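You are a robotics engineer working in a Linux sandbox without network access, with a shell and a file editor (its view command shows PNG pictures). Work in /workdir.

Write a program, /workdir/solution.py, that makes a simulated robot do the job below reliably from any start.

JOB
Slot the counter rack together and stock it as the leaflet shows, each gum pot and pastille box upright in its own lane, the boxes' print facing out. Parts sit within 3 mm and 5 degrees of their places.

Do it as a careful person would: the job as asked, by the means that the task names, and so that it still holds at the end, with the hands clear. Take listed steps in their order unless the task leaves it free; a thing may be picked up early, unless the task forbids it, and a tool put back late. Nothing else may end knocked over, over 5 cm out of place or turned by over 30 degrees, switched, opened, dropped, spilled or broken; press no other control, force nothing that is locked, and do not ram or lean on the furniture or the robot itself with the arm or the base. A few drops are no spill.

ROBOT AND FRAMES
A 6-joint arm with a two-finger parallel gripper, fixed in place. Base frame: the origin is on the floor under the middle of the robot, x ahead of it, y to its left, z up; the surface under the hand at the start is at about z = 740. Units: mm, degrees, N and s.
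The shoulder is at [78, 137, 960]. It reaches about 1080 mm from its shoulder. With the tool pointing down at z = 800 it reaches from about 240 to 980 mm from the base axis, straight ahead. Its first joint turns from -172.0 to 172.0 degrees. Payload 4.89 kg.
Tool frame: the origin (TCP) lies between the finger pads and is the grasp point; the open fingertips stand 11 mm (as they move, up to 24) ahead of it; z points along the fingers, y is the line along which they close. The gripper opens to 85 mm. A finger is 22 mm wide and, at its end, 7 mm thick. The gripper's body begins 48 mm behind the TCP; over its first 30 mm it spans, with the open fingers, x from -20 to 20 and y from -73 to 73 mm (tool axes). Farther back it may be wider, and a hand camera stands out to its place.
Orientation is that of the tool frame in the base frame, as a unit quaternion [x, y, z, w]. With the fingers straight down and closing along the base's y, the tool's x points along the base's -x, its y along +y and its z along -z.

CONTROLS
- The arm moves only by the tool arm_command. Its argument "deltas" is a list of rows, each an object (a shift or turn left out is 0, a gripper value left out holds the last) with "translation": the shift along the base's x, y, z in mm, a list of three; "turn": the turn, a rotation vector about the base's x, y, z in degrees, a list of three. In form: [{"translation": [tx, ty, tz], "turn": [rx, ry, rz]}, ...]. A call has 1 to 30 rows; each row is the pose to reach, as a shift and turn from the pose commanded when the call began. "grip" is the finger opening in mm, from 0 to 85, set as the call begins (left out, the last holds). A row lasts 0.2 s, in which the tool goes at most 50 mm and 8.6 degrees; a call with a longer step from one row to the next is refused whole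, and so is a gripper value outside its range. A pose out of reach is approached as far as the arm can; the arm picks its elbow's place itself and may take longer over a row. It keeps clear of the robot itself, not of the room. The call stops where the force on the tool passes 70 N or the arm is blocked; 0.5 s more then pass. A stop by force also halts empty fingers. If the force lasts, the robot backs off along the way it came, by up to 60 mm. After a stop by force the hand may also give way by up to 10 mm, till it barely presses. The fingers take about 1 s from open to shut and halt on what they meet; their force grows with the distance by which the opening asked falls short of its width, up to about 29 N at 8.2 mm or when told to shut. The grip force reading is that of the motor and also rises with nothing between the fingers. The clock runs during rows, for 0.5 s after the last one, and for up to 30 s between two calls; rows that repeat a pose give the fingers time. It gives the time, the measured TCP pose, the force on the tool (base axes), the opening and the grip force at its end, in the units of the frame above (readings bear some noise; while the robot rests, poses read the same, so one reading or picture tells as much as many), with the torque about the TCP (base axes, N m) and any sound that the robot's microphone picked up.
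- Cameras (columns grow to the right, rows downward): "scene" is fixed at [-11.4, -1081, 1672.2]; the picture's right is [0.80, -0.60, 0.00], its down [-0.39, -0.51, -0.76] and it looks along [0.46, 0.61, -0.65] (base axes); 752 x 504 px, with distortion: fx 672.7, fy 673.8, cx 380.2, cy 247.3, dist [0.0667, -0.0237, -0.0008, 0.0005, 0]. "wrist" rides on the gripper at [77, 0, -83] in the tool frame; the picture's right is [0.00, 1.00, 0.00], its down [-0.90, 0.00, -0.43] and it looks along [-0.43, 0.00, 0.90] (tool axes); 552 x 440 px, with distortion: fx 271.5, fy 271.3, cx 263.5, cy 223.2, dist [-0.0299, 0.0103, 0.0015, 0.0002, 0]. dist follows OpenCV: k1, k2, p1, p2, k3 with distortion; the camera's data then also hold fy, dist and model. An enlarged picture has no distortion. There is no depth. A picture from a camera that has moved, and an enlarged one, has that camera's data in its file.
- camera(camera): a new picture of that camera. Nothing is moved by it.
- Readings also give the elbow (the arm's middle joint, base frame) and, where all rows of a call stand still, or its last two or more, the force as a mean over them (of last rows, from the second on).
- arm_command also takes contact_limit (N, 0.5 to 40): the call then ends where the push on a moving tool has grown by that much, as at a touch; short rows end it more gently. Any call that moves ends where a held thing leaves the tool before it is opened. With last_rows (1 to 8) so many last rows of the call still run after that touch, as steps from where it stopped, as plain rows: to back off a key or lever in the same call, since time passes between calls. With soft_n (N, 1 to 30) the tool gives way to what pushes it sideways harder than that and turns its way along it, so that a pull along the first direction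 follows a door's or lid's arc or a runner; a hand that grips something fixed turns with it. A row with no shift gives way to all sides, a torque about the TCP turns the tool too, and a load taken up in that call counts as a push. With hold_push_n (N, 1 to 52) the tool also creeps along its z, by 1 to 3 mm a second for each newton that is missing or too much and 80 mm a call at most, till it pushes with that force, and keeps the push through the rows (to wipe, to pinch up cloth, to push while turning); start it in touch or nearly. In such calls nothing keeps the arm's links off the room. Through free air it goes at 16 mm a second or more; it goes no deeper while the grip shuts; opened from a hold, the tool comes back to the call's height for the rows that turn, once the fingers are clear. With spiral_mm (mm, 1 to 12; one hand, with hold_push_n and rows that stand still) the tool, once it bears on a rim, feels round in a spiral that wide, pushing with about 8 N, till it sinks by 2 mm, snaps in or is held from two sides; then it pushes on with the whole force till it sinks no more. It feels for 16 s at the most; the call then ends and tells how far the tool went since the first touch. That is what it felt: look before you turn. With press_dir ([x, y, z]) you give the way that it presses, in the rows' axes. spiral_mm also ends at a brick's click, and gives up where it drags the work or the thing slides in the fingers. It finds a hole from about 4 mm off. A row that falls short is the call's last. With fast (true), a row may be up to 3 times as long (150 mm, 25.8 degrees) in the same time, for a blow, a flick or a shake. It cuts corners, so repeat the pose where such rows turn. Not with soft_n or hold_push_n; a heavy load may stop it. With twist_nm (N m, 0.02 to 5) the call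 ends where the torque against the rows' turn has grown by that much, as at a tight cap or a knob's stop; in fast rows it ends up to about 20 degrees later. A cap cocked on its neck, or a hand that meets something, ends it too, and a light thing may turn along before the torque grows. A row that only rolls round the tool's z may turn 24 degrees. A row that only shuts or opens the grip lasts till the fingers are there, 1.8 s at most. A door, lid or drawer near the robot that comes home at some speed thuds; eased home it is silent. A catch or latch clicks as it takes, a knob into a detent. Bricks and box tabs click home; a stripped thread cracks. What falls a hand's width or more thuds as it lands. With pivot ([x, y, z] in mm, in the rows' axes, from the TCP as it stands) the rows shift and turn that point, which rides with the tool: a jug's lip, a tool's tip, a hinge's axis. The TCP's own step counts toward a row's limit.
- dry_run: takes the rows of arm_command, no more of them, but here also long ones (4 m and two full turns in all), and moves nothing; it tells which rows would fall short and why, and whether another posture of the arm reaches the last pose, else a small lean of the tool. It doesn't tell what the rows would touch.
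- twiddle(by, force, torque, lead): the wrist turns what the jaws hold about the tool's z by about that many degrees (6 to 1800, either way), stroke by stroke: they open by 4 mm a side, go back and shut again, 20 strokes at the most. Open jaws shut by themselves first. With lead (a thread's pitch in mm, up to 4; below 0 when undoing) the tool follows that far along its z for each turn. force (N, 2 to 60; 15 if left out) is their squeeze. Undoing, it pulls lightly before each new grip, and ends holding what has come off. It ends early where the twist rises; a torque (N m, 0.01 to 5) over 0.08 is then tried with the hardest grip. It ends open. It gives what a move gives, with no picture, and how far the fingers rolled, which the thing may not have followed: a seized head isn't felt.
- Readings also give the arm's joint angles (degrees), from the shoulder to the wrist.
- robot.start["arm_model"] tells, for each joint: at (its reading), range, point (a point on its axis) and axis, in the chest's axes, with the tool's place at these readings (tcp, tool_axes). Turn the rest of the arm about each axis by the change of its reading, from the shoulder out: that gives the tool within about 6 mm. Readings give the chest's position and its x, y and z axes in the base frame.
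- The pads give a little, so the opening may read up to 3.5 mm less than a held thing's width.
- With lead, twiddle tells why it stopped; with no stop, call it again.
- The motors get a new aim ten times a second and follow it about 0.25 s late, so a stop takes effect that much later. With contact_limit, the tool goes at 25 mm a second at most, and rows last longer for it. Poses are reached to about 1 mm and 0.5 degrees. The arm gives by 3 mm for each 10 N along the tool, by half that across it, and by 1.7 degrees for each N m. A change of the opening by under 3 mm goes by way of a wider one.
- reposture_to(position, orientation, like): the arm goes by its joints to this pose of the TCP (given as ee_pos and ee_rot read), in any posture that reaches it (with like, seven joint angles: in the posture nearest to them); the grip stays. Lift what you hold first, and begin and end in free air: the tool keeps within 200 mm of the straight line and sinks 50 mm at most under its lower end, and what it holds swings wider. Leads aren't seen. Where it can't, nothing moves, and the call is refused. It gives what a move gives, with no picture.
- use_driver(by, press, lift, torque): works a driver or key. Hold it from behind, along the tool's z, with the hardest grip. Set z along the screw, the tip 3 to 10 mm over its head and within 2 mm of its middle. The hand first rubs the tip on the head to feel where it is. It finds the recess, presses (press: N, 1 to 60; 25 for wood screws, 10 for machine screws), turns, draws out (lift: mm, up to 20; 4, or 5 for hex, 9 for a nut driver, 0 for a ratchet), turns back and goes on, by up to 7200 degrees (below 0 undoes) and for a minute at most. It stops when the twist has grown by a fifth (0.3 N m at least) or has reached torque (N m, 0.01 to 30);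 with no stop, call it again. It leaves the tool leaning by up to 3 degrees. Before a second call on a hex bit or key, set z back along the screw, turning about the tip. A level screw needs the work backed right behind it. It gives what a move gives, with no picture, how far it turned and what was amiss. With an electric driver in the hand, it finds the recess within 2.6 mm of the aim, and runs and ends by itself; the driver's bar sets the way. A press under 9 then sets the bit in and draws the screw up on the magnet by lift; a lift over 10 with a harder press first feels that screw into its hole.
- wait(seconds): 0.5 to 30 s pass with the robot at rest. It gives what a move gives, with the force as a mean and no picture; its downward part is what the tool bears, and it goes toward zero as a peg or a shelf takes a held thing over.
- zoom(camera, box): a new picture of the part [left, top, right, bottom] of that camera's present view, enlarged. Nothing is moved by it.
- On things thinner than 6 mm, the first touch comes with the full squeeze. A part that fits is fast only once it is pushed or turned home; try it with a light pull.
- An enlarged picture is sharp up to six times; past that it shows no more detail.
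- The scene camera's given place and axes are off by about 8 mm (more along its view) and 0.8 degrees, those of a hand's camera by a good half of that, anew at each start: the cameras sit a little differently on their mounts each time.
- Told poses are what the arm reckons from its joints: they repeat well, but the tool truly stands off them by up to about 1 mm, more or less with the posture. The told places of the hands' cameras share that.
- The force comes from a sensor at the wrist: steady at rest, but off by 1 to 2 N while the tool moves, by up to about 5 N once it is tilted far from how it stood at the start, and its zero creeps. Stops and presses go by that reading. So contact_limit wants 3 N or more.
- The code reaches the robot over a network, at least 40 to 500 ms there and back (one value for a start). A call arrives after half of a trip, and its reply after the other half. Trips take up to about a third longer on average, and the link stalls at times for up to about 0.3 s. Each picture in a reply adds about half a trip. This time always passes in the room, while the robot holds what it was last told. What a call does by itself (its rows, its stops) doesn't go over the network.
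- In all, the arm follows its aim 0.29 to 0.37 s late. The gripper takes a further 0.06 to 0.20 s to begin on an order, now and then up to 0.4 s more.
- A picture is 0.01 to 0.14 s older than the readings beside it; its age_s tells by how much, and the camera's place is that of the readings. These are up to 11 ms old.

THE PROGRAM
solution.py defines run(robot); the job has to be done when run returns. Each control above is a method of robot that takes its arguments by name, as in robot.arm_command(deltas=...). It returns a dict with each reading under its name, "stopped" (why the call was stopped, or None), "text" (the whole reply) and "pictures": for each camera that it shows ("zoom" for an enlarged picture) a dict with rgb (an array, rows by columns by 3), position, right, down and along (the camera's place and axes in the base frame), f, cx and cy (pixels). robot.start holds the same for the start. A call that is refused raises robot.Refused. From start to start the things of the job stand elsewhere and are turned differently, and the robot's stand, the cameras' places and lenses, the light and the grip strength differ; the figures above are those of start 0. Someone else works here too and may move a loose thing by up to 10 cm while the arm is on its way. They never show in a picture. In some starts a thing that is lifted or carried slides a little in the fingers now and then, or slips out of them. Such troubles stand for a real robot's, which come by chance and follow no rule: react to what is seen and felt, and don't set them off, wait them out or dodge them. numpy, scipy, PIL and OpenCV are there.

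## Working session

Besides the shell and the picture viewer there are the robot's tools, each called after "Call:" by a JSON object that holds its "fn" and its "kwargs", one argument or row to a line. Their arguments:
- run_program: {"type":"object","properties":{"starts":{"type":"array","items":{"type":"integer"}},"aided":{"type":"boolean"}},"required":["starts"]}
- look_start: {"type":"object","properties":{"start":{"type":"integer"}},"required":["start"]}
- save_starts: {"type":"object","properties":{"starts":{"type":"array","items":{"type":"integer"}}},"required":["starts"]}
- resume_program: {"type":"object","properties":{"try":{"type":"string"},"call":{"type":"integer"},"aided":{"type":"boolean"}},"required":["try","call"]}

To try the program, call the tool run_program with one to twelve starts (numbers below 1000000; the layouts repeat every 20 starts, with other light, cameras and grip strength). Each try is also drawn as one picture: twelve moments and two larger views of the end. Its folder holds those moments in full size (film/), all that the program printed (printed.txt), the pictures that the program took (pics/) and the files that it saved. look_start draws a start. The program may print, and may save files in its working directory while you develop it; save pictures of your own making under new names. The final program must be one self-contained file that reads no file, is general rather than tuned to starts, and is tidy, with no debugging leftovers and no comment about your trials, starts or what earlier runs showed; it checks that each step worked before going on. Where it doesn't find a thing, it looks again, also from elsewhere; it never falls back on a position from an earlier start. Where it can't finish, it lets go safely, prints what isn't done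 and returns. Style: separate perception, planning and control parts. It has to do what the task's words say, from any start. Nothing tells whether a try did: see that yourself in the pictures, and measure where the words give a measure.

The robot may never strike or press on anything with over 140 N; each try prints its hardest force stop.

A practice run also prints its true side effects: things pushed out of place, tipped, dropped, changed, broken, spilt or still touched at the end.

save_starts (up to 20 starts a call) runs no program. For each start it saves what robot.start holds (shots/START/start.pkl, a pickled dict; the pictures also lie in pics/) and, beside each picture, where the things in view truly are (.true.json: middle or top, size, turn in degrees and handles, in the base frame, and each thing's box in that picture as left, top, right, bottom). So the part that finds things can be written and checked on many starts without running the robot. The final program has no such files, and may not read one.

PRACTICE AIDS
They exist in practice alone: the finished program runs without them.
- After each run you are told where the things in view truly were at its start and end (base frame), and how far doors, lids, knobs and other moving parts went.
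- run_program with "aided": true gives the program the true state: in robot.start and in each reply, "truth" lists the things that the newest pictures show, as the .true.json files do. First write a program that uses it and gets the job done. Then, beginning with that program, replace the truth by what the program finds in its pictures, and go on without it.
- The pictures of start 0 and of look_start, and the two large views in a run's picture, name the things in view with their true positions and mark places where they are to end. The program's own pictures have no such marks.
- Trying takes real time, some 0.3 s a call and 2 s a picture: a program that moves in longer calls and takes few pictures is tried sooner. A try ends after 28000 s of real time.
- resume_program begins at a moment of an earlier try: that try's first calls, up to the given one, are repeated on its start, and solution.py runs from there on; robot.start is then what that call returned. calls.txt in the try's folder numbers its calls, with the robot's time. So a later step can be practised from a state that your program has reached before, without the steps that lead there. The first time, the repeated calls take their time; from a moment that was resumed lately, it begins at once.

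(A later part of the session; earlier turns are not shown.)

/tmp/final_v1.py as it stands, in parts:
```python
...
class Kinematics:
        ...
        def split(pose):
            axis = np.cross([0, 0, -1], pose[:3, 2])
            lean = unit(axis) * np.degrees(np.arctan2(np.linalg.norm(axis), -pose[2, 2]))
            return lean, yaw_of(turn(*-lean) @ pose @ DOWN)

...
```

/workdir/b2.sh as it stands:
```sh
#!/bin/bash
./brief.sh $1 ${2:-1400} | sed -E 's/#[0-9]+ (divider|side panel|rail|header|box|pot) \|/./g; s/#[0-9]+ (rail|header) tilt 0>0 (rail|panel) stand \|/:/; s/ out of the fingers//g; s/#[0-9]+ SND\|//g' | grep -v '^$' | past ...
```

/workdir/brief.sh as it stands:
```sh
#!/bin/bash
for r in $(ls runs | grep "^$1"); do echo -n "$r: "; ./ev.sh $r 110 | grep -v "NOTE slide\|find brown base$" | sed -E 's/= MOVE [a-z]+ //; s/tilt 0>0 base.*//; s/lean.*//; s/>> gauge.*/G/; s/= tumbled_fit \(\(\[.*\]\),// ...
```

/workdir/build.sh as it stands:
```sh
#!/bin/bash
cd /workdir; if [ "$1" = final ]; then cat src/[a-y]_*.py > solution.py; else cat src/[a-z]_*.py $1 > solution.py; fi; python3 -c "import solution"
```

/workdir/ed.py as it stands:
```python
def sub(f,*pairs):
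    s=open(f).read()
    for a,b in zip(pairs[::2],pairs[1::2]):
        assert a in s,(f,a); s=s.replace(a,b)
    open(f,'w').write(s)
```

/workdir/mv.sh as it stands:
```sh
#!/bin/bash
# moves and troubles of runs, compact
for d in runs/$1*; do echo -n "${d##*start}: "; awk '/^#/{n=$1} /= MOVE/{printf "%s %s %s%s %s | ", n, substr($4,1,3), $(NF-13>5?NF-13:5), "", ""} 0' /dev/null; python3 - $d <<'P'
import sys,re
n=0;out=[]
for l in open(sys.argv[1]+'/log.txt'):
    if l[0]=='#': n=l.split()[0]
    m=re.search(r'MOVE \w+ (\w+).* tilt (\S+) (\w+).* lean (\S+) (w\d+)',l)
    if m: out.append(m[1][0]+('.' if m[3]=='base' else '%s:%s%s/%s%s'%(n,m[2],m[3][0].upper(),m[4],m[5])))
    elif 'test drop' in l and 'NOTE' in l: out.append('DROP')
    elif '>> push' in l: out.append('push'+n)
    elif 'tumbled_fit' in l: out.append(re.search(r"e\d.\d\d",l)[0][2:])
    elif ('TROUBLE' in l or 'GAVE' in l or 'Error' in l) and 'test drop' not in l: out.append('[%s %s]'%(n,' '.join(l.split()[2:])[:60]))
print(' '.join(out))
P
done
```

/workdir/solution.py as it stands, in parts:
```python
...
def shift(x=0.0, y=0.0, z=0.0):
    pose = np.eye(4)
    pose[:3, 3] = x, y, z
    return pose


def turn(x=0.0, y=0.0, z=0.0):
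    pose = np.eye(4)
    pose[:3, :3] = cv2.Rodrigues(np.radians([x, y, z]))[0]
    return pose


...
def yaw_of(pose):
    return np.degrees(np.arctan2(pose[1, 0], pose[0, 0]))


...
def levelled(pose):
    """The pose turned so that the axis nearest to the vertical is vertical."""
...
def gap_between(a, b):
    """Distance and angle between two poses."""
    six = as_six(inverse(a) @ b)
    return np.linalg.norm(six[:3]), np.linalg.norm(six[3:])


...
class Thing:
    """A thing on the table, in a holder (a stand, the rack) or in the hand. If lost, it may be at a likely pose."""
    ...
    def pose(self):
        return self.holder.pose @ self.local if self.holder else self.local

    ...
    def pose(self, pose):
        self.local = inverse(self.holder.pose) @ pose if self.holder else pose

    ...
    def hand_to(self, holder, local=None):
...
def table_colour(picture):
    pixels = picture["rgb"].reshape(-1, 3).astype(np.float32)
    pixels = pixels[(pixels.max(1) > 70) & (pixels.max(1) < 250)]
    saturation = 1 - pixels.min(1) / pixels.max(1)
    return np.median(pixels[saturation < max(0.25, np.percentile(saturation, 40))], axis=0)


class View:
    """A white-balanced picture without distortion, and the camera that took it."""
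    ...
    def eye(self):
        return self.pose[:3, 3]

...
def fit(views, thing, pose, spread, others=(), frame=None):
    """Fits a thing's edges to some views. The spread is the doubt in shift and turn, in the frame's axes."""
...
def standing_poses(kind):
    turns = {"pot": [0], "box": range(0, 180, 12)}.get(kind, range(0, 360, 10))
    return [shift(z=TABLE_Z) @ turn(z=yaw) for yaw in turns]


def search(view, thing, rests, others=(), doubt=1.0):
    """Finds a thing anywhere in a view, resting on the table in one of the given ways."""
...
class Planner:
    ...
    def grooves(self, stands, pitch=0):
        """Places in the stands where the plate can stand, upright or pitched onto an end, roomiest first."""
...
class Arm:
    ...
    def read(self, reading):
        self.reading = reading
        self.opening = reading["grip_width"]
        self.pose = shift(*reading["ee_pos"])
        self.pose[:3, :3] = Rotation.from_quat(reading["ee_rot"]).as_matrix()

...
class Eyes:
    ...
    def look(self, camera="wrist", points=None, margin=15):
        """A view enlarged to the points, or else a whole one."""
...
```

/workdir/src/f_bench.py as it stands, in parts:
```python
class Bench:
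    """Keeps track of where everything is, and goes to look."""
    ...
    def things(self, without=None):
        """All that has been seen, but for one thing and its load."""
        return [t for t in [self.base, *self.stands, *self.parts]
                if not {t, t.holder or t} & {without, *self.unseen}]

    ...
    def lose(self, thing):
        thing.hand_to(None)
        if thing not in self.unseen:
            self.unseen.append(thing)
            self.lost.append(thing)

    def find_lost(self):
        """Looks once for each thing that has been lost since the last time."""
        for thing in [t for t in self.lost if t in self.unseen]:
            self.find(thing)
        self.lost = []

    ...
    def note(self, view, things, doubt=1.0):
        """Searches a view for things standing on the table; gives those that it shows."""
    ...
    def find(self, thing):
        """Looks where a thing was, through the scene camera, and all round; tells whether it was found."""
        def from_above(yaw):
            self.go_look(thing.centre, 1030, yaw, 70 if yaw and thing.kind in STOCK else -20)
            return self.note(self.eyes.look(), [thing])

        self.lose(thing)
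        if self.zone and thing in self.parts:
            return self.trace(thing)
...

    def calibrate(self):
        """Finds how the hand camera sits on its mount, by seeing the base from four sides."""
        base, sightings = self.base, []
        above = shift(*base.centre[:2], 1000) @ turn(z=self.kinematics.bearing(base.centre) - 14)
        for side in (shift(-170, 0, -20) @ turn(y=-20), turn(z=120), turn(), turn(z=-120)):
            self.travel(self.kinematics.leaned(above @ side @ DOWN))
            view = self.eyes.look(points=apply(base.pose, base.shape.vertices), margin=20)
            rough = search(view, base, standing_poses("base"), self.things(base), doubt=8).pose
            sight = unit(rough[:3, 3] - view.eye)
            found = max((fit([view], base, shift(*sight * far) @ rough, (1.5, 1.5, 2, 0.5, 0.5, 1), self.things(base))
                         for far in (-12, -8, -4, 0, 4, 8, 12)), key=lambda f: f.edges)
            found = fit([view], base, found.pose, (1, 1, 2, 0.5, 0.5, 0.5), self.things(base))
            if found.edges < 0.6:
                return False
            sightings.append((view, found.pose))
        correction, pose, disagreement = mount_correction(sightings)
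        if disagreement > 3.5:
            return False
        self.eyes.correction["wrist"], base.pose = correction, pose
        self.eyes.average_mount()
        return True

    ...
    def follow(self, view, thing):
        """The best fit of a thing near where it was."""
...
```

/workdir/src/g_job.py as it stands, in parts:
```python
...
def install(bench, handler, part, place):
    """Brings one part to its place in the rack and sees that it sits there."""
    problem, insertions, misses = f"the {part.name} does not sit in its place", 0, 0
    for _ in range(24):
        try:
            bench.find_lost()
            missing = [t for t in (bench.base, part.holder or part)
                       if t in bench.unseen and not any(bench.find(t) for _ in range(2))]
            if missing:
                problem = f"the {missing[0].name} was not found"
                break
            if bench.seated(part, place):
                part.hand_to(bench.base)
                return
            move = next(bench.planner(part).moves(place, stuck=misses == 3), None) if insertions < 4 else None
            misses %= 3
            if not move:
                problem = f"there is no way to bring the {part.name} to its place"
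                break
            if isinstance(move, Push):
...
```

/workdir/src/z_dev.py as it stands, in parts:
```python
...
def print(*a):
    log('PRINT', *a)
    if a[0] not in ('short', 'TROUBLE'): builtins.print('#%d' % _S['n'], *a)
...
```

View /workdir/pics/m.png

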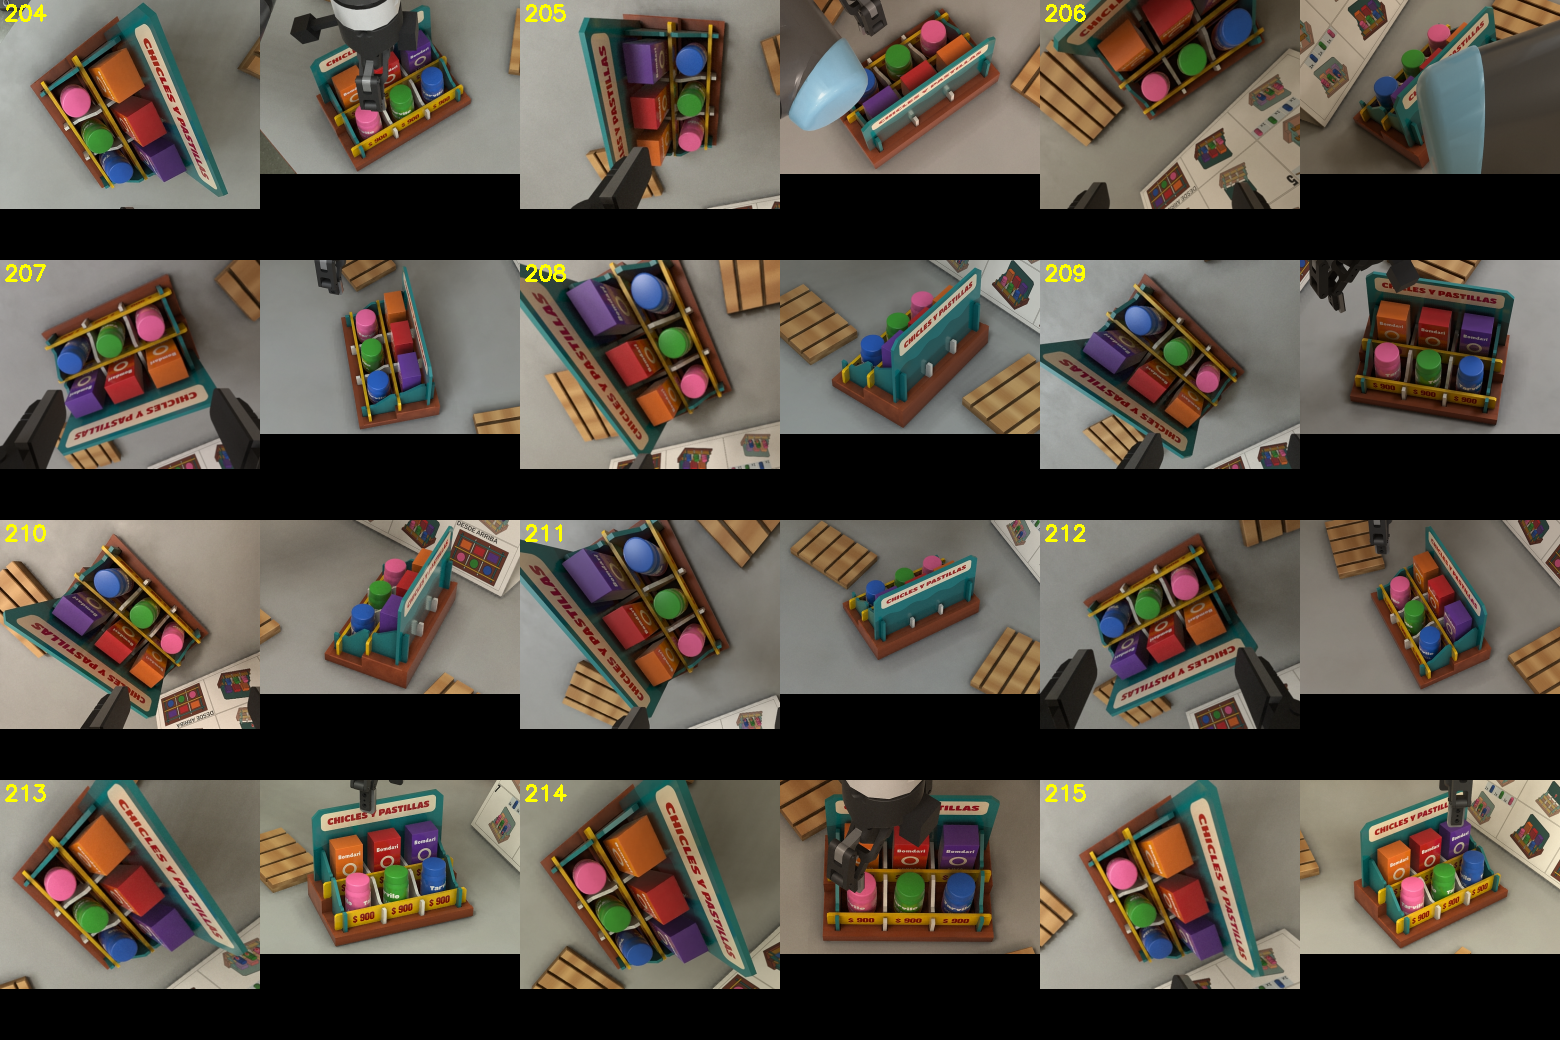

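```bash
cd /workdir; cmp solution.py /tmp/final_v1.py && echo same
```

```text
same
```

Call:
{"fn": "run_program", "kwargs": {
  "starts": [216,217,218,219,220,221,222,223]
}}

```text
start 216: the program ran to its end; ended at 1146 s after 458 calls; force stops 0; side effects: none; picture: runs/042_start216/film.png
truly, at the start (base frame, mm): rack base middle [519.0, -132.0, 761.0], turned -83.0 degrees; side panel middle [610.0, 152.0, 795.0], turned 32.0 degrees; lane divider middle [650.0, 88.0, 778.0], turned 32.0 degrees; lane divider middle [630.0, 120.0, 778.0], turned 32.0 degrees; side panel middle [670.0, 55.0, 795.0], turned 32.0 degrees; price rail middle [633.0, -357.0, 762.0], turned 37.0 degrees; price rail middle [656.0, -387.0, 762.0], turned 37.0 degrees; header board middle [679.0, -418.0, 813.0], turned 37.0 degrees; gum pot middle [609.0, -545.0, 775.0], turned -12.0 degrees; gum pot middle [701.0, -220.0, 775.0], turned -82.0 degrees; gum pot middle [407.0, -429.0, 775.0], turned 55.0 degrees; pastille box middle [888.0, 159.0, 780.0], turned 155.0 degrees; pastille box middle [644.0, 265.0, 780.0], turned -22.0 degrees; pastille box middle [773.0, -110.0, 780.0], turned 151.0 degrees; grooved stand middle [656.0, -387.0, 749.0], turned -53.0 degrees
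truly, at the end (base frame, mm): rack base middle [521.0, -132.0, 761.0], turned -83.0 degrees; side panel middle [533.0, -228.0, 795.0], turned 7.0 degrees; lane divider middle [517.0, -99.0, 778.0], turned 7.0 degrees; lane divider middle [525.0, -164.0, 778.0], turned 7.0 degrees; side panel middle [509.0, -35.0, 795.0], turned 7.0 degrees; price rail middle [522.0, -132.0, 797.0], turned -83.0 degrees; price rail middle [468.0, -139.0, 772.0], turned -83.0 degrees; header board middle [573.0, -125.0, 848.0], turned -83.0 degrees; gum pot middle [486.0, -70.0, 793.0], turned 65.0 degrees; gum pot middle [494.0, -135.0, 793.0], turned -66.0 degrees; gum pot middle [501.0, -200.0, 793.0], turned 111.0 degrees; pastille box middle [540.0, -64.0, 823.0], turned 97.0 degrees; pastille box middle [547.0, -128.0, 823.0], turned -83.0 degrees; pastille box middle [556.0, -193.0, 823.0], turned 97.0 degrees; grooved stand middle [640.0, 104.0, 749.0], turned -58.0 degrees; grooved stand middle [656.0, -387.0, 749.0], turned -53.0 degrees
The rack is built and stocked.

start 217: the program ran to its end; ended at 795 s after 355 calls; force stops 0; side effects: none; picture: runs/042_start217/film.png
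truly, at the start (base frame, mm): rack base middle [454.0, -252.0, 761.0], turned 161.0 degrees; side panel middle [536.0, 46.0, 795.0], turned 20.0 degrees; lane divider middle [562.0, -26.0, 778.0], turned 20.0 degrees; lane divider middle [549.0, 10.0, 778.0], turned 20.0 degrees; side panel middle [574.0, -62.0, 795.0], turned 20.0 degrees; price rail middle [621.0, -416.0, 762.0], turned 4.0 degrees; price rail middle [623.0, -454.0, 762.0], turned 4.0 degrees; header board middle [626.0, -492.0, 813.0], turned 4.0 degrees; gum pot middle [770.0, -615.0, 775.0], turned 67.0 degrees; gum pot middle [541.0, -609.0, 775.0], turned -114.0 degrees; gum pot middle [375.0, -486.0, 775.0], turned -146.0 degrees; pastille box middle [794.0, 148.0, 780.0], turned 12.0 degrees; pastille box middle [725.0, -164.0, 780.0], turned -76.0 degrees; pastille box middle [742.0, 0.0, 780.0], turned -87.0 degrees; grooved stand middle [623.0, -454.0, 749.0], turned -86.0 degrees
truly, at the end (base frame, mm): rack base middle [453.0, -253.0, 761.0], turned 161.0 degrees; side panel middle [361.0, -221.0, 795.0], turned -109.0 degrees; lane divider middle [484.0, -264.0, 778.0], turned -109.0 degrees; lane divider middle [423.0, -242.0, 778.0], turned -109.0 degrees; side panel middle [545.0, -285.0, 795.0], turned -109.0 degrees; price rail middle [453.0, -254.0, 797.0], turned -19.0 degrees; price rail middle [471.0, -203.0, 772.0], turned -19.0 degrees; header board middle [436.0, -303.0, 848.0], turned -19.0 degrees; gum pot middle [523.0, -248.0, 793.0], turned 31.0 degrees; gum pot middle [462.0, -227.0, 793.0], turned -152.0 degrees; gum pot middle [402.0, -206.0, 793.0], turned 155.0 degrees; pastille box middle [506.0, -300.0, 823.0], turned -19.0 degrees; pastille box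 middle [445.0, -280.0, 823.0], turned 160.0 degrees; pastille box middle [383.0, -258.0, 823.0], turned 161.0 degrees; grooved stand middle [555.0, -8.0, 749.0], turned -70.0 degrees; grooved stand middle [623.0, -454.0, 749.0], turned -86.0 degrees
The rack is built and stocked.

start 218: the program ran to its end; ended at 1136 s after 478 calls; force stops 0; side effects: none; picture: runs/042_start218/film.png
truly, at the start (base frame, mm): rack base middle [531.0, -221.0, 761.0], turned -179.0 degrees; side panel middle [441.0, 35.0, 795.0], turned 33.0 degrees; lane divider middle [483.0, -29.0, 778.0], turned 33.0 degrees; lane divider middle [462.0, 3.0, 778.0], turned 33.0 degrees; side panel middle [504.0, -60.0, 795.0], turned 33.0 degrees; price rail middle [561.0, -348.0, 762.0], turned 9.0 degrees; price rail middle [567.0, -385.0, 762.0], turned 9.0 degrees; header board middle [573.0, -423.0, 813.0], turned 9.0 degrees; gum pot middle [654.0, -607.0, 775.0], turned -81.0 degrees; gum pot middle [787.0, -503.0, 775.0], turned -62.0 degrees; gum pot middle [525.0, -504.0, 775.0], turned -110.0 degrees; pastille box middle [613.0, 247.0, 780.0], turned -47.0 degrees; pastille box middle [631.0, 32.0, 780.0], turned 79.0 degrees; pastille box middle [676.0, -94.0, 780.0], turned -9.0 degrees; grooved stand middle [472.0, -13.0, 749.0], turned -57.0 degrees; leaflet middle [882.0, -206.0, 873.0], turned -86.0 degrees
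truly, at the end (base frame, mm): rack base middle [531.0, -223.0, 761.0], turned -179.0 degrees; side panel middle [433.0, -223.0, 795.0], turned -90.0 degrees; lane divider middle [563.0, -223.0, 778.0], turned -90.0 degrees; lane divider middle [498.0, -223.0, 778.0], turned -90.0 degrees; side panel middle [629.0, -222.0, 795.0], turned -90.0 degrees; price rail middle [531.0, -224.0, 797.0], turned 0.0 degrees; price rail middle [530.0, -170.0, 772.0], turned 0.0 degrees; header board middle [531.0, -275.0, 848.0], turned 0.0 degrees; gum pot middle [596.0, -194.0, 793.0], turned -92.0 degrees; gum pot middle [531.0, -195.0, 793.0], turned -92.0 degrees; gum pot middle [467.0, -196.0, 793.0], turned -165.0 degrees; pastille box middle [597.0, -250.0, 823.0], turned -180.0 degrees; pastille box middle [532.0, -250.0, 823.0], turned 0.0 degrees; pastille box middle [466.0, -251.0, 823.0], turned 0.0 degrees; leaflet middle [882.0, -206.0, 873.0], turned -86.0 degrees; grooved stand middle [472.0, -13.0, 749.0], turned -57.0 degrees
The rack is built and stocked.

start 219: the program ran to its end; ended at 765 s after 331 calls; force stops 0; side effects: none; picture: runs/042_start219/film.png
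truly, at the start (base frame, mm): rack base middle [524.0, -188.0, 761.0], turned 169.0 degrees; side panel middle [470.0, 63.0, 795.0], turned -5.0 degrees; lane divider middle [464.0, -13.0, 778.0], turned -5.0 degrees; lane divider middle [467.0, 25.0, 778.0], turned -5.0 degrees; side panel middle [461.0, -50.0, 795.0], turned -5.0 degrees; price rail middle [534.0, -385.0, 762.0], turned 3.0 degrees; price rail middle [536.0, -423.0, 762.0], turned 3.0 degrees; header board middle [538.0, -461.0, 813.0], turned 3.0 degrees; gum pot middle [758.0, -282.0, 775.0], turned 135.0 degrees; gum pot middle [379.0, -610.0, 775.0], turned 61.0 degrees; gum pot middle [603.0, -579.0, 775.0], turned 135.0 degrees; pastille box middle [652.0, -58.0, 780.0], turned -179.0 degrees; pastille box middle [693.0, 221.0, 780.0], turned 163.0 degrees; pastille box middle [577.0, 28.0, 780.0], turned 15.0 degrees; grooved stand middle [536.0, -423.0, 749.0], turned -87.0 degrees; grooved stand middle [466.0, 6.0, 749.0], turned -95.0 degrees
truly, at the end (base frame, mm): rack base middle [524.0, -190.0, 761.0], turned 169.0 degrees; side panel middle [428.0, -171.0, 795.0], turned -101.0 degrees; lane divider middle [555.0, -196.0, 779.0], turned -102.0 degrees; lane divider middle [492.0, -184.0, 778.0], turned -102.0 degrees; side panel middle [619.0, -209.0, 795.0], turned -101.0 degrees; price rail middle [523.0, -191.0, 797.0], turned -11.0 degrees; price rail middle [534.0, -138.0, 772.0], turned -11.0 degrees; header board middle [513.0, -242.0, 848.0], turned -11.0 degrees; gum pot middle [593.0, -176.0, 793.0], turned 82.0 degrees; gum pot middle [529.0, -163.0, 793.0], turned 49.0 degrees; gum pot middle [465.0, -150.0, 793.0], turned 67.0 degrees; pastille box middle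 [582.0, -229.0, 823.0], turned 169.0 degrees; pastille box middle [518.0, -217.0, 823.0], turned -12.0 degrees; pastille box middle [454.0, -203.0, 823.0], turned -12.0 degrees; grooved stand middle [466.0, 6.0, 749.0], turned -95.0 degrees; leaflet middle [935.0, -125.0, 873.0], turned -100.0 degrees
The rack is built and stocked.

start 220: the program ran to its end; ended at 786 s after 331 calls; force stops 0; side effects: none; picture: runs/042_start220/film.png
truly, at the start (base frame, mm): rack base middle [570.0, -216.0, 761.0], turned 2.0 degrees; side panel middle [705.0, 53.0, 795.0], turned -27.0 degrees; lane divider middle [670.0, -14.0, 778.0], turned -27.0 degrees; lane divider middle [688.0, 19.0, 778.0], turned -27.0 degrees; side panel middle [653.0, -48.0, 795.0], turned -27.0 degrees; price rail middle [679.0, -395.0, 762.0], turned 34.0 degrees; price rail middle [700.0, -427.0, 762.0], turned 34.0 degrees; header board middle [722.0, -458.0, 813.0], turned 34.0 degrees; gum pot middle [441.0, -526.0, 775.0], turned 79.0 degrees; gum pot middle [625.0, -585.0, 775.0], turned -167.0 degrees; gum pot middle [513.0, -676.0, 775.0], turned -89.0 degrees; pastille box middle [641.0, 270.0, 780.0], turned -69.0 degrees; pastille box middle [703.0, 156.0, 780.0], turned -47.0 degrees; pastille box middle [746.0, -225.0, 780.0], turned 31.0 degrees; grooved stand middle [679.0, 3.0, 749.0], turned -117.0 degrees
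truly, at the end (base frame, mm): rack base middle [570.0, -213.0, 761.0], turned 2.0 degrees; side panel middle [667.0, -210.0, 795.0], turned 92.0 degrees; lane divider middle [537.0, -214.0, 779.0], turned 92.0 degrees; lane divider middle [602.0, -212.0, 779.0], turned 92.0 degrees; side panel middle [472.0, -216.0, 795.0], turned 92.0 degrees; price rail middle [569.0, -212.0, 797.0], turned 2.0 degrees; price rail middle [571.0, -266.0, 772.0], turned 2.0 degrees; header board middle [567.0, -160.0, 848.0], turned 2.0 degrees; gum pot middle [506.0, -242.0, 793.0], turned -98.0 degrees; gum pot middle [570.0, -239.0, 793.0], turned -45.0 degrees; gum pot middle [635.0, -238.0, 793.0], turned 47.0 degrees; pastille box middle [503.0, -187.0, 823.0], turned -178.0 degrees; pastille box middle [569.0, -185.0, 823.0], turned -178.0 degrees; pastille box middle [634.0, -184.0, 823.0], turned 2.0 degrees; grooved stand middle [700.0, -426.0, 749.0], turned -56.0 degrees; grooved stand middle [679.0, 3.0, 749.0], turned -117.0 degrees
The rack is built and stocked.

start 221: the program ran to its end; ended at 1337 s after 563 calls; force stops 0; side effects: none; picture: runs/042_start221/film.png
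truly, at the start (base frame, mm): rack base middle [600.0, 236.0, 761.0], turned 31.0 degrees; side panel middle [496.0, 534.0, 795.0], turned 3.0 degrees; lane divider middle [500.0, 458.0, 778.0], turned 3.0 degrees; lane divider middle [498.0, 496.0, 778.0], turned 3.0 degrees; side panel middle [502.0, 420.0, 795.0], turned 3.0 degrees; price rail middle [711.0, 36.0, 762.0], turned 8.0 degrees; price rail middle [716.0, -1.0, 762.0], turned 8.0 degrees; header board middle [721.0, -39.0, 813.0], turned 8.0 degrees; gum pot middle [531.0, -262.0, 775.0], turned -45.0 degrees; gum pot middle [776.0, -268.0, 775.0], turned 61.0 degrees; gum pot middle [589.0, -154.0, 775.0], turned -115.0 degrees; pastille box middle [616.0, 575.0, 780.0], turned -155.0 degrees; pastille box middle [707.0, 502.0, 780.0], turned -73.0 degrees; pastille box middle [538.0, 654.0, 780.0], turned 89.0 degrees; grooved stand middle [499.0, 477.0, 749.0], turned -87.0 degrees; grooved stand middle [716.0, -1.0, 749.0], turned -82.0 degrees
truly, at the end (base frame, mm): rack base middle [599.0, 237.0, 761.0], turned 30.0 degrees; side panel middle [683.0, 286.0, 795.0], turned 120.0 degrees; lane divider middle [571.0, 220.0, 778.0], turned 120.0 degrees; lane divider middle [627.0, 253.0, 779.0], turned 120.0 degrees; side panel middle [515.0, 187.0, 795.0], turned 121.0 degrees; price rail middle [599.0, 238.0, 797.0], turned 31.0 degrees; price rail middle [711.0, 36.0, 772.0], turned 8.0 degrees; header board middle [719.0, -16.0, 813.0], turned 8.0 degrees; gum pot middle [531.0, -262.0, 775.0], turned -45.0 degrees; gum pot middle [776.0, -268.0, 775.0], turned 61.0 degrees; gum pot middle [589.0, -154.0, 775.0], turned -115.0 degrees; pastille box middle [616.0, 575.0, 780.0],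 turned -155.0 degrees; pastille box middle [707.0, 502.0, 780.0], turned -73.0 degrees; pastille box middle [538.0, 654.0, 780.0], turned 89.0 degrees; grooved stand middle [714.0, 22.0, 749.0], turned -82.0 degrees; leaflet middle [895.0, 302.0, 873.0], turned -93.0 degrees
Stopped: the wood rail stand is not where it was.
Not done: yellow rail, teal header, purple box, red box, orange box, blue pot, green pot, pink pot

start 222: the program ran to its end; ended at 1097 s after 416 calls; force stops 0; side effects: none; picture: runs/042_start222/film.png
truly, at the start (base frame, mm): rack base middle [637.0, -205.0, 761.0], turned 20.0 degrees; side panel middle [584.0, 114.0, 795.0], turned 20.0 degrees; lane divider middle [610.0, 43.0, 778.0], turned 20.0 degrees; lane divider middle [597.0, 79.0, 778.0], turned 20.0 degrees; side panel middle [624.0, 7.0, 795.0], turned 20.0 degrees; price rail middle [562.0, -384.0, 762.0], turned -3.0 degrees; price rail middle [560.0, -422.0, 762.0], turned -3.0 degrees; header board middle [558.0, -460.0, 813.0], turned -3.0 degrees; gum pot middle [677.0, -764.0, 775.0], turned 30.0 degrees; gum pot middle [693.0, -653.0, 775.0], turned -104.0 degrees; gum pot middle [606.0, -525.0, 775.0], turned 8.0 degrees; pastille box middle [864.0, 34.0, 780.0], turned -51.0 degrees; pastille box middle [710.0, 235.0, 780.0], turned -172.0 degrees; pastille box middle [844.0, -212.0, 780.0], turned 87.0 degrees; grooved stand middle [560.0, -422.0, 749.0], turned -93.0 degrees
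truly, at the end (base frame, mm): rack base middle [637.0, -205.0, 761.0], turned 20.0 degrees; side panel middle [728.0, -171.0, 795.0], turned 110.0 degrees; lane divider middle [606.0, -216.0, 779.0], turned 110.0 degrees; lane divider middle [667.0, -194.0, 779.0], turned 110.0 degrees; side panel middle [545.0, -239.0, 795.0], turned 110.0 degrees; price rail middle [636.0, -204.0, 797.0], turned 20.0 degrees; price rail middle [655.0, -255.0, 772.0], turned 20.0 degrees; header board middle [618.0, -155.0, 848.0], turned 20.0 degrees; gum pot middle [586.0, -254.0, 793.0], turned -160.0 degrees; gum pot middle [646.0, -232.0, 793.0], turned 51.0 degrees; gum pot middle [708.0, -209.0, 793.0], turned 148.0 degrees; pastille box middle [566.0, -202.0, 823.0], turned -160.0 degrees; pastille box middle [627.0, -179.0, 823.0], turned 20.0 degrees; pastille box middle [689.0, -157.0, 823.0], turned 20.0 degrees; grooved stand middle [560.0, -422.0, 749.0], turned -93.0 degrees; leaflet middle [1004.0, -270.0, 873.0], turned -94.0 degrees
The rack is built and stocked.

start 223: the program ran to its end; ended at 853 s after 338 calls; force stops 0; side effects: none; picture: runs/042_start223/film.png
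truly, at the start (base frame, mm): rack base middle [551.0, -124.0, 761.0], turned -84.0 degrees; side panel middle [565.0, 186.0, 795.0], turned 16.0 degrees; lane divider middle [586.0, 113.0, 778.0], turned 16.0 degrees; lane divider middle [575.0, 150.0, 778.0], turned 16.0 degrees; side panel middle [596.0, 77.0, 795.0], turned 16.0 degrees; price rail middle [490.0, -335.0, 762.0], turned 32.0 degrees; price rail middle [510.0, -367.0, 762.0], turned 32.0 degrees; header board middle [530.0, -400.0, 813.0], turned 32.0 degrees; gum pot middle [579.0, -567.0, 775.0], turned 59.0 degrees; gum pot middle [804.0, -174.0, 775.0], turned -48.0 degrees; gum pot middle [728.0, -501.0, 775.0], turned -130.0 degrees; pastille box middle [389.0, 191.0, 780.0], turned 82.0 degrees; pastille box middle [704.0, 26.0, 780.0], turned 49.0 degrees; pastille box middle [724.0, 307.0, 780.0], turned 155.0 degrees; grooved stand middle [581.0, 132.0, 749.0], turned -74.0 degrees
truly, at the end (base frame, mm): rack base middle [552.0, -123.0, 761.0], turned -85.0 degrees; side panel middle [562.0, -221.0, 795.0], turned 6.0 degrees; lane divider middle [549.0, -91.0, 778.0], turned 6.0 degrees; lane divider middle [555.0, -156.0, 778.0], turned 6.0 degrees; side panel middle [543.0, -26.0, 795.0], turned 6.0 degrees; price rail middle [554.0, -123.0, 797.0], turned -84.0 degrees; price rail middle [500.0, -129.0, 772.0], turned -84.0 degrees; header board middle [605.0, -118.0, 848.0], turned -84.0 degrees; gum pot middle [518.0, -60.0, 793.0], turned 148.0 degrees; gum pot middle [525.0, -127.0, 793.0], turned -42.0 degrees; gum pot middle [531.0, -192.0, 793.0], turned -93.0 degrees; pastille box middle [574.0, -57.0, 823.0], turned 96.0 degrees; pastille box middle [579.0, -121.0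, 823.0], turned 96.0 degrees; pastille box middle [586.0, -186.0, 823.0], turned 95.0 degrees; grooved stand middle [581.0, 132.0, 749.0], turned -74.0 degrees; grooved stand middle [510.0, -367.0, 749.0], turned -58.0 degrees
The rack is built and stocked.
```

```bash
cd /workdir; cp /tmp/final_v1.py final_v1.py; cat > plist.py <<'E'
import glob,json,sys,numpy as np
r=sys.argv[1]; a,b=map(int,sys.argv[2:4])
for f in sorted(glob.glob(f'/workdir/runs/{r}/pics/*.json'),key=lambda x:int(x.split('/')[-1].split('_')[0])):
    n=int(f.split('/')[-1].split('_')[0])
    if a<=n<=b and 'true' not in f:
        d=json.load(open(f)); p=np.round(d['position']).astype(int); print(n,'scene' if p[2]>1450 else p,int(d['f']),end=' | ')
E
ls runs/042_start221/pics | wc -l; python3 plist.py 042_start221 0 1000 | cut -c1-1500; ls runs/042_start221/film
```

```text
546
0 [ 422  254 1076] 271 | 0 [ -52 -440 1443] 561 | 3 [ 523  218 1113] 265 | 5 [ 332  192 1032] 600 | 8 [ 647  179 1082] 562 | 11 [ 522  225 1083] 420 | 14 [ 624  311 1083] 420 | 17 [ 627  462 1163] 265 | 20 [ 432  432 1163] 265 | 23 [ 636   12 1163] 265 | 26 [ 430  453 1016] 265 | 27 [ 430  453 1016] 576 | 38 [ 606  160 1052] 265 | 41 [610 154 962] 337 | 55 [ 526  141 1093] 455 | 56 [ -52 -440 1443] 2180 | 58 [ 427  491 1016] 265 | 59 [ 428  491 1016] 579 | 70 [ 663  193 1052] 265 | 72 [666 187 962] 337 | 85 [ 526  142 1093] 455 | 87 [ -52 -440 1443] 2180 | 89 [ 434  416 1016] 265 | 90 [ 434  416 1016] 574 | 100 [ 550  130 1050] 265 | 102 [552 125 962] 337 | 122 [552 124 955] 337 | 134 [ 526  142 1093] 454 | 135 [ -52 -440 1443] 2180 | 138 [ 428  530 1016] 265 | 139 [ 428  529 1016] 577 | 148 [ 717  228 1048] 265 | 150 [720 223 960] 337 | 162 [ 526  142 1093] 455 | 163 [ -52 -440 1443] 2180 | 165 [ 634   26 1015] 265 | 166 [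 634   26 1015] 328 | 175 [ 531  199 1023] 265 | 177 [532 199 969] 337 | 187 [ 525  143 1092] 451 | 188 [ -52 -440 1443] 2180 | 190 [490 -34 966] 265 | 192 [490 -33 966] 464 | 206 [ 634   24 1016] 265 | 207 [ 634   24 1016] 328 | 209 [ 659   11 1113] 265 | 210 [ -52 -440 1443] 568 | 212 [ 657   32 1113] 265 | 214 [ 524  222 1181] 265 | 215 [ -52 -440 1443] 568 | 218 [ 703   78 1113] 265 | 220 [ 558  301 1180] 265 | 221 [ -52 -440 1443] 568 | 223 [ 684  -27 1112] 265 | 225 [ 588  162 1180] 265 | 226 [ -52 -440 1443] 568 | 230 [ 763   50 1113] 265 | 232 [ 645
00_0s.png
01_49s.png
02_87s.png
03_153s.png
04_220s.png
05_314s.png
06_435s.png
07_607s.png
08_796s.png
09_982s.png
10_1150s.png
11_1337s.png
```

View /workdir/runs/042_start221/film.png

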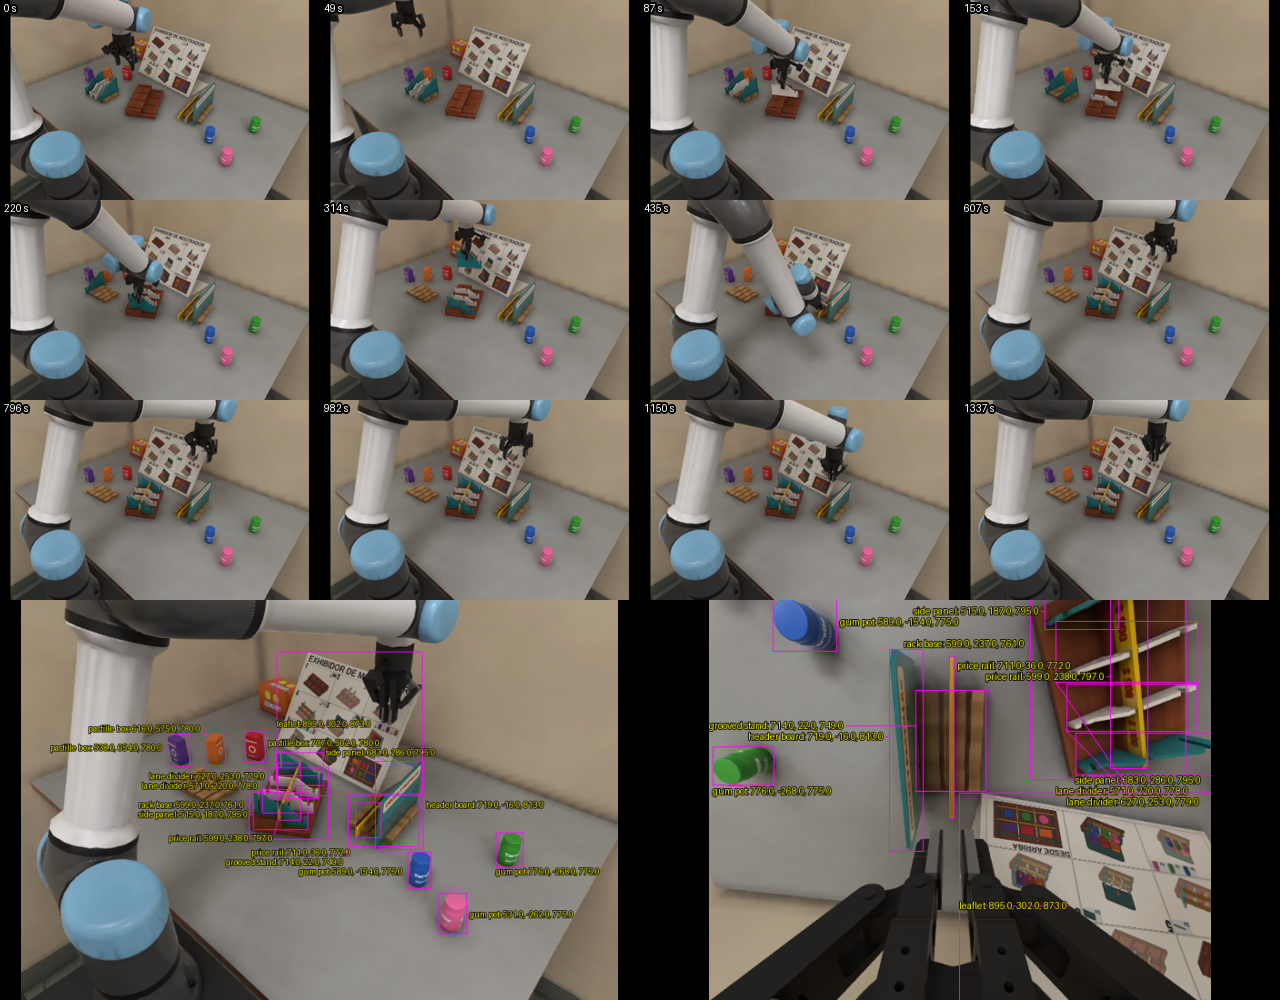

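```bash
cd /workdir && python3 - <<'E'
from ed import sub
sub('src/f_bench.py',
'''            self.unseen.append(thing)
            self.lost.append(thing)
''','''            self.unseen.append(thing)
            if thing not in self.lost:
                self.lost.append(thing)
''',
'''        """Looks once for each thing that has been lost since the last time."""
        for thing in [t for t in self.lost if t in self.unseen]:
            self.find(thing)
''','''        """Looks once for each thing that has been lost since the last time, or turns out to be so meanwhile."""
        for thing in self.lost:
            if thing in self.unseen:
                self.find(thing)
''',
'''            return self.note(self.eyes.look(), [thing])

        self.lose(thing)
''','''            view = self.eyes.look()
            if self.zone and thing in self.stands and thing.load:
                self.check_load(view, thing)
            return self.note(view, [thing])

        self.lose(thing)
''',
'''    def calibrate(self):
''','''    def check_load(self, view, stand):
        """Takes a plate for lost if its stand matches a view clearly better without it."""
        def match_without(plate):
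            rest = Thing(stand.kind, stand.colour, stand.pose, load=[t for t in stand.load if t is not plate])
            return search(view, rest, standing_poses(stand.kind), self.things(stand))

        matches = {plate: match_without(plate) for plate in stand.load}
        stray = max(matches, key=lambda plate: matches[plate].score)
        if matches[stray].good and matches[stray].score > match_without(None).score + 0.12:
            stray.likely = [stray.pose]
            self.lose(stray)

    def calibrate(self):
''')
sub('src/g_job.py',
'''    problem, insertions, misses = f"the {part.name} does not sit in its place", 0, 0
''','''    problem, insertions, misses, searches = f"the {part.name} does not sit in its place", 0, 0, 0
''',
'''            missing = [t for t in (bench.base, part.holder or part)
                       if t in bench.unseen and not any(bench.find(t) for _ in range(2))]
            if missing:
                problem = f"the {missing[0].name} was not found"
                break
''','''            missing = next((t for t in (bench.base, part.holder or part) if t in bench.unseen), None)
            searches = searches + 1 if missing else 0
            if searches > 2:
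                problem = f"the {missing.name} was not found"
                break
            if missing:
                bench.find(missing)
                continue
''')
E
./build.sh; cat > t40.py <<'E'
# leave-one-out scores of stands in pictures of an unaided run
from solution import *
import json,sys,glob
def pic(r,n):
    f=glob.glob(f'/workdir/runs/{r}/pics/{n:03d}_*wrist.json')+glob.glob(f'/workdir/runs/{r}/pics/{n:03d}_zoom.json'); d=json.load(open(f[0])); d['rgb']=cv2.imread(f[0][:-4]+'png')[...,::-1]; return d
def loo(r,n,kind,plates):
    v=View(pic(r,n),table_colour(pic(r,0)),np.eye(4)); s=Thing(kind,'wood')
    for k,c,g in plates: Thing(k,c).hand_to(s,shift(0,g*38,8))
    print(n,[ (p and p.kind[:3],'%.2f %.2f'%(f.edges,f.cover),round(f.score,2)) for p in [None]+s.load for f in [search(v,Thing(kind,'wood',load=[t for t in s.load if t is not p]),standing_poses(kind),doubt=4)]])
R=[('rail','yellow',1),('header','teal',-1)]
for n in (209,212,218,223): loo('042_start221',n,'rail stand',R)
loo('042_start221',23,'rail stand',R+[('rail','yellow',0)])
loo('042_start221',20,'panel stand',[("divider", "white", -0.5), ("divider", "white", 0.5),("side panel", "teal", -1.5), ("side panel", "teal", 1.5)])
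E
python3 t40.py 2>&1 | sed 's/np.float64//g'; grep -l "stand is not where" runs/*/log.txt
```

```text
Traceback (most recent call last):
  File "/workdir/t40.py", line 11, in <module>
    for n in (209,212,218,223): loo('042_start221',n,'rail stand',R)
                                ~~~^^^^^^^^^^^^^^^^^^^^^^^^^^^^^^^^^
  File "/workdir/t40.py", line 7, in loo
    v=View(pic(r,n),table_colour(pic(r,0)),np.eye(4)); s=Thing(kind,'wood')
  File "/workdir/solution.py", line 2217, in _vi
    _PICS.append(dict(n=self.n, picture={k: v for k, v in picture.items() if k != 'rgb'}, white=white, correction=correction, hand=np.float32(hand), truth=_S['truth'], tool=_S['arm'].pose, opening=_S['arm'].opening))
                                                                                                                                                                             ~~^^^^^^^
KeyError: 'arm'
runs/028_start105/log.txt
```

Call:
{"fn": "run_program", "kwargs": {
  "starts": [221],
  "aided": true
}}

```text
start 221: the program ran to its end; ended at 1304 s after 494 calls; force stops 0; side effects: none; picture: runs/043_start221/film.png
truly, at the start (base frame, mm): rack base middle [600.0, 236.0, 761.0], turned 31.0 degrees; side panel middle [496.0, 534.0, 795.0], turned 3.0 degrees; lane divider middle [500.0, 458.0, 778.0], turned 3.0 degrees; lane divider middle [498.0, 496.0, 778.0], turned 3.0 degrees; side panel middle [502.0, 420.0, 795.0], turned 3.0 degrees; price rail middle [711.0, 36.0, 762.0], turned 8.0 degrees; price rail middle [716.0, -1.0, 762.0], turned 8.0 degrees; header board middle [721.0, -39.0, 813.0], turned 8.0 degrees; gum pot middle [531.0, -262.0, 775.0], turned -45.0 degrees; gum pot middle [776.0, -268.0, 775.0], turned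 61.0 degrees; gum pot middle [589.0, -154.0, 775.0], turned -115.0 degrees; pastille box middle [616.0, 575.0, 780.0], turned -155.0 degrees; pastille box middle [707.0, 502.0, 780.0], turned -73.0 degrees; pastille box middle [538.0, 654.0, 780.0], turned 89.0 degrees; grooved stand middle [499.0, 477.0, 749.0], turned -87.0 degrees; grooved stand middle [716.0, -1.0, 749.0], turned -82.0 degrees
truly, at the end (base frame, mm): rack base middle [600.0, 236.0, 761.0], turned 31.0 degrees; side panel middle [684.0, 286.0, 795.0], turned 120.0 degrees; lane divider middle [572.0, 220.0, 778.0], turned 121.0 degrees; lane divider middle [628.0, 253.0, 779.0], turned 120.0 degrees; side panel middle [516.0, 187.0, 795.0], turned 120.0 degrees; price rail middle [599.0, 237.0, 797.0], turned 30.0 degrees; price rail middle [627.0, 190.0, 772.0], turned 31.0 degrees; header board middle [573.0, 282.0, 848.0], turned 31.0 degrees; gum pot middle [558.0, 179.0, 793.0], turned 135.0 degrees; gum pot middle [615.0, 213.0, 793.0], turned -168.0 degrees; gum pot middle [670.0, 244.0, 793.0], turned 16.0 degrees; pastille box middle [530.0, 227.0, 823.0], turned 31.0 degrees; pastille box middle [586.0, 260.0, 823.0], turned -150.0 degrees; pastille box middle [642.0, 293.0, 823.0], turned 31.0 degrees; grooved stand middle [716.0, -1.0, 749.0], turned -82.0 degrees; leaflet middle [895.0, 302.0, 873.0], turned -93.0 degrees
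#494 The rack is built and stocked.
```

```bash
cd /workdir && ./b2.sh 043; ./mv.sh 043; ./build.sh final; python3 t40.py 2>&1 | sed 's/np.float64//g'; sed -n 178,198p runs/042_start221/calls.txt | tr '\n' '|'
```

```text
043_start221: .....:........#317 TROUBLE put the pink pot slipped|#317 >> find pink pot|#327  89, 'e0.67 c0.96')|#327 pot tilt 90>90 None |#345 >> find pink pot|#355  89, 'e0.64 c0.97')|#355 pot tilt 90>0 None |#373 >> find pink pot|#383  0, 'e0.82 c0.91')|.#409 >> find pink pot|#419  175, 'e0.51 c0.79')|#419 pot tilt 175>90 None |#430 TROUBLE put the pink pot slipped|#430 >> find pink pot|#440  90, 'e0.69 c0.92')|#440 pot tilt 90>0 None |#458 >> find pink pot|#468  0, 'e0.81 c0.92')|. END div 0.9/1 sid 1.3/1 rai 0.6/1 hea 0.6/0 box 1.1/1 pot 2.1/0
221: d. d. s. s. r. r#135:0>0R/30>30w5 r. h. b. b. b. p. p. p. [#317 put the pink pot slipped out of the fingers] .67 p#327:90>90N/0>0w40 .64 p#355:90>0N/45>45w40 .82 p. .51 p#419:175>90N/52>43w40 [#430 put the pink pot slipped out of the fingers] .69 p#440:90>0N/45>45w40 .81 p.
209 [(None, '0.37 0.56', (0.21)), ('rai', '0.75 0.74', (0.55)), ('hea', '0.48 0.78', (0.38))]
212 [(None, '0.49 0.58', (0.28)), ('rai', '0.59 0.68', (0.4)), ('hea', '0.74 0.63', (0.47))]
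218 [(None, '0.00 0.00', 0.0), ('rai', '0.70 0.62', (0.44)), ('hea', '0.78 0.68', (0.53))]
223 [(None, '0.43 0.62', (0.27)), ('rai', '0.95 0.85', (0.81)), ('hea', '0.63 0.65', (0.41))]
23 [(None, '0.80 0.73', (0.58)), ('rai', '0.73 0.66', (0.48)), ('hea', '0.97 0.83', (0.81)), ('rai', '0.73 0.69', (0.5))]
20 [(None, '0.90 0.80', (0.72)), ('div', '0.89 0.78', (0.69)), ('div', '0.88 0.76', (0.67)), ('sid', '0.89 0.78', (0.69)), ('sid', '0.90 0.76', (0.69))]
178 462.1 s arm_command|179 462.5 s zoom|180 465.8 s arm_command|181 466.3 s zoom|182 467.8 s zoom|183 474.2 s arm_command|184 474.7 s zoom|185 478.2 s arm_command|186 478.8 s zoom|187 480.4 s zoom|188 489.3 s arm_command|189 490.9 s arm_command|190 491.2 s zoom|191 495.0 s arm_command|192 495.4 s zoom|193 497.4 s zoom|194 505.9 s arm_command|195 508.3 s arm_command|196 508.7 s zoom|197 512.5 s arm_command|198 512.9 s zoom|
```

```bash
cd /workdir && python3 - <<'E'
import re
s=open('src/f_bench.py').read()
a=s.index('    def check_load'); b=s.index('    def calibrate')
s=s[:a]+'''    def check_load(self, view, stand):
        """Where a view shows a stand, takes those of its plates for lost that are not in their grooves."""
        def holding(plates):
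            return Thing(stand.kind, stand.colour, stand.pose, load=plates)

        others = self.things(stand)
        guesses = [search(view, holding(plates), standing_poses(stand.kind), others)
                   for plates in [stand.load] + [[plate] for plate in stand.load]]
        guesses = [f for f in guesses if f.good and gap_between(f.pose, stand.pose)[1] < 90]
        if guesses:
            stand.pose = levelled(max(guesses, key=lambda f: f.edges / 4 + fit(
                [view], holding([]), f.pose, (0.3, 0.3, 0.1, 0.05, 0.05, 0.1), others).edges).pose)
            for plate in [plate for plate in stand.load if self.follow(view, plate).edges < 0.35]:
                plate.likely = [plate.pose]
                self.lose(plate)

'''+s[b:]
open('src/f_bench.py','w').write(s)
E
./build.sh final; cat > t40.py <<'E'
from solution import *
import json,sys,glob,pickle,types
def pic(r,n):
    f=glob.glob(f'/workdir/runs/{r}/pics/{n:03d}_*wrist.json')+glob.glob(f'/workdir/runs/{r}/pics/{n:03d}_zoom.json'); d=json.load(open(f[0])); d['rgb']=cv2.imread(f[0][:-4]+'png')[...,::-1]; return d
cor=[p for p in pickle.load(open('runs/043_start221/log.pkl','rb'))['pics'] if p['picture']['position'][2]<1400][-1]['correction']
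def one(n,si,pose,edit):
    r='042_start221'; v=View(pic(r,n),table_colour(pic(r,0)),cor); b=Bench(types.SimpleNamespace(kinematics=None),None); s=b.stands[si]; s.pose=pose; edit(s)
    L=list(s.load); b.check_load(v,s); p0=s.pose
    print(n,np.round(p0[:2,3]),round(yaw_of(p0)),[(p.kind[:3],p.holder is s,round(float(b.follow(v,p).edges),2)) for p in L],[np.round(t.pose[:2,3]) for t in b.note(v,[s])],round(yaw_of(s.pose)))
for n in (209,212,218,223,230): one(n,1,shift(716,-1,740)@turn(z=8),lambda s:s.load[1].hand_to(None))
one(23,1,shift(716,-1,740)@turn(z=8),lambda s:0)
one(165,1,shift(716,-1,740)@turn(z=8),lambda s:0)
for n in (17,20,26): one(n,0,shift(499,477,740)@turn(z=3),lambda s:0)
E
python3 t40.py
```

```text
209 [713.  21.] 7 [('rai', False, 0.17), ('hea', True, 0.87)] [array([713.,  21.])] 7
212 [713.  21.] 8 [('rai', False, 0.18), ('hea', True, 0.44)] [array([713.,  21.])] 8
218 [713.  22.] 7 [('rai', False, 0.15), ('hea', True, 0.55)] [array([713.,  22.])] 7
223 [713.  21.] 7 [('rai', False, 0.15), ('hea', True, 0.98)] [array([713.,  21.])] 7
230 [714.  22.] 8 [('rai', False, 0.13), ('hea', True, 0.41)] [array([714.,  22.])] 8
23 [715.  -1.] 8 [('rai', True, 1.0), ('rai', True, 1.0), ('hea', True, 0.45)] [array([715.,  -1.])] 8
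165 [715.  -2.] 8 [('rai', True, 1.0), ('rai', True, 0.83), ('hea', True, 0.43)] [array([715.,  -1.])] 8
17 [499. 477.] 3 [('div', True, 0.92), ('div', True, 0.96), ('sid', True, 0.51), ('sid', True, 0.65)] [] 3
20 [498. 476.] 3 [('div', True, 0.98), ('div', True, 0.96), ('sid', True, 0.98), ('sid', True, 0.74)] [array([498., 476.])] 3
26 [498. 477.] 3 [('div', True, 0.99), ('div', True, 0.94), ('sid', True, 0.68), ('sid', True, 0.72)] [array([498., 477.])] 3
```

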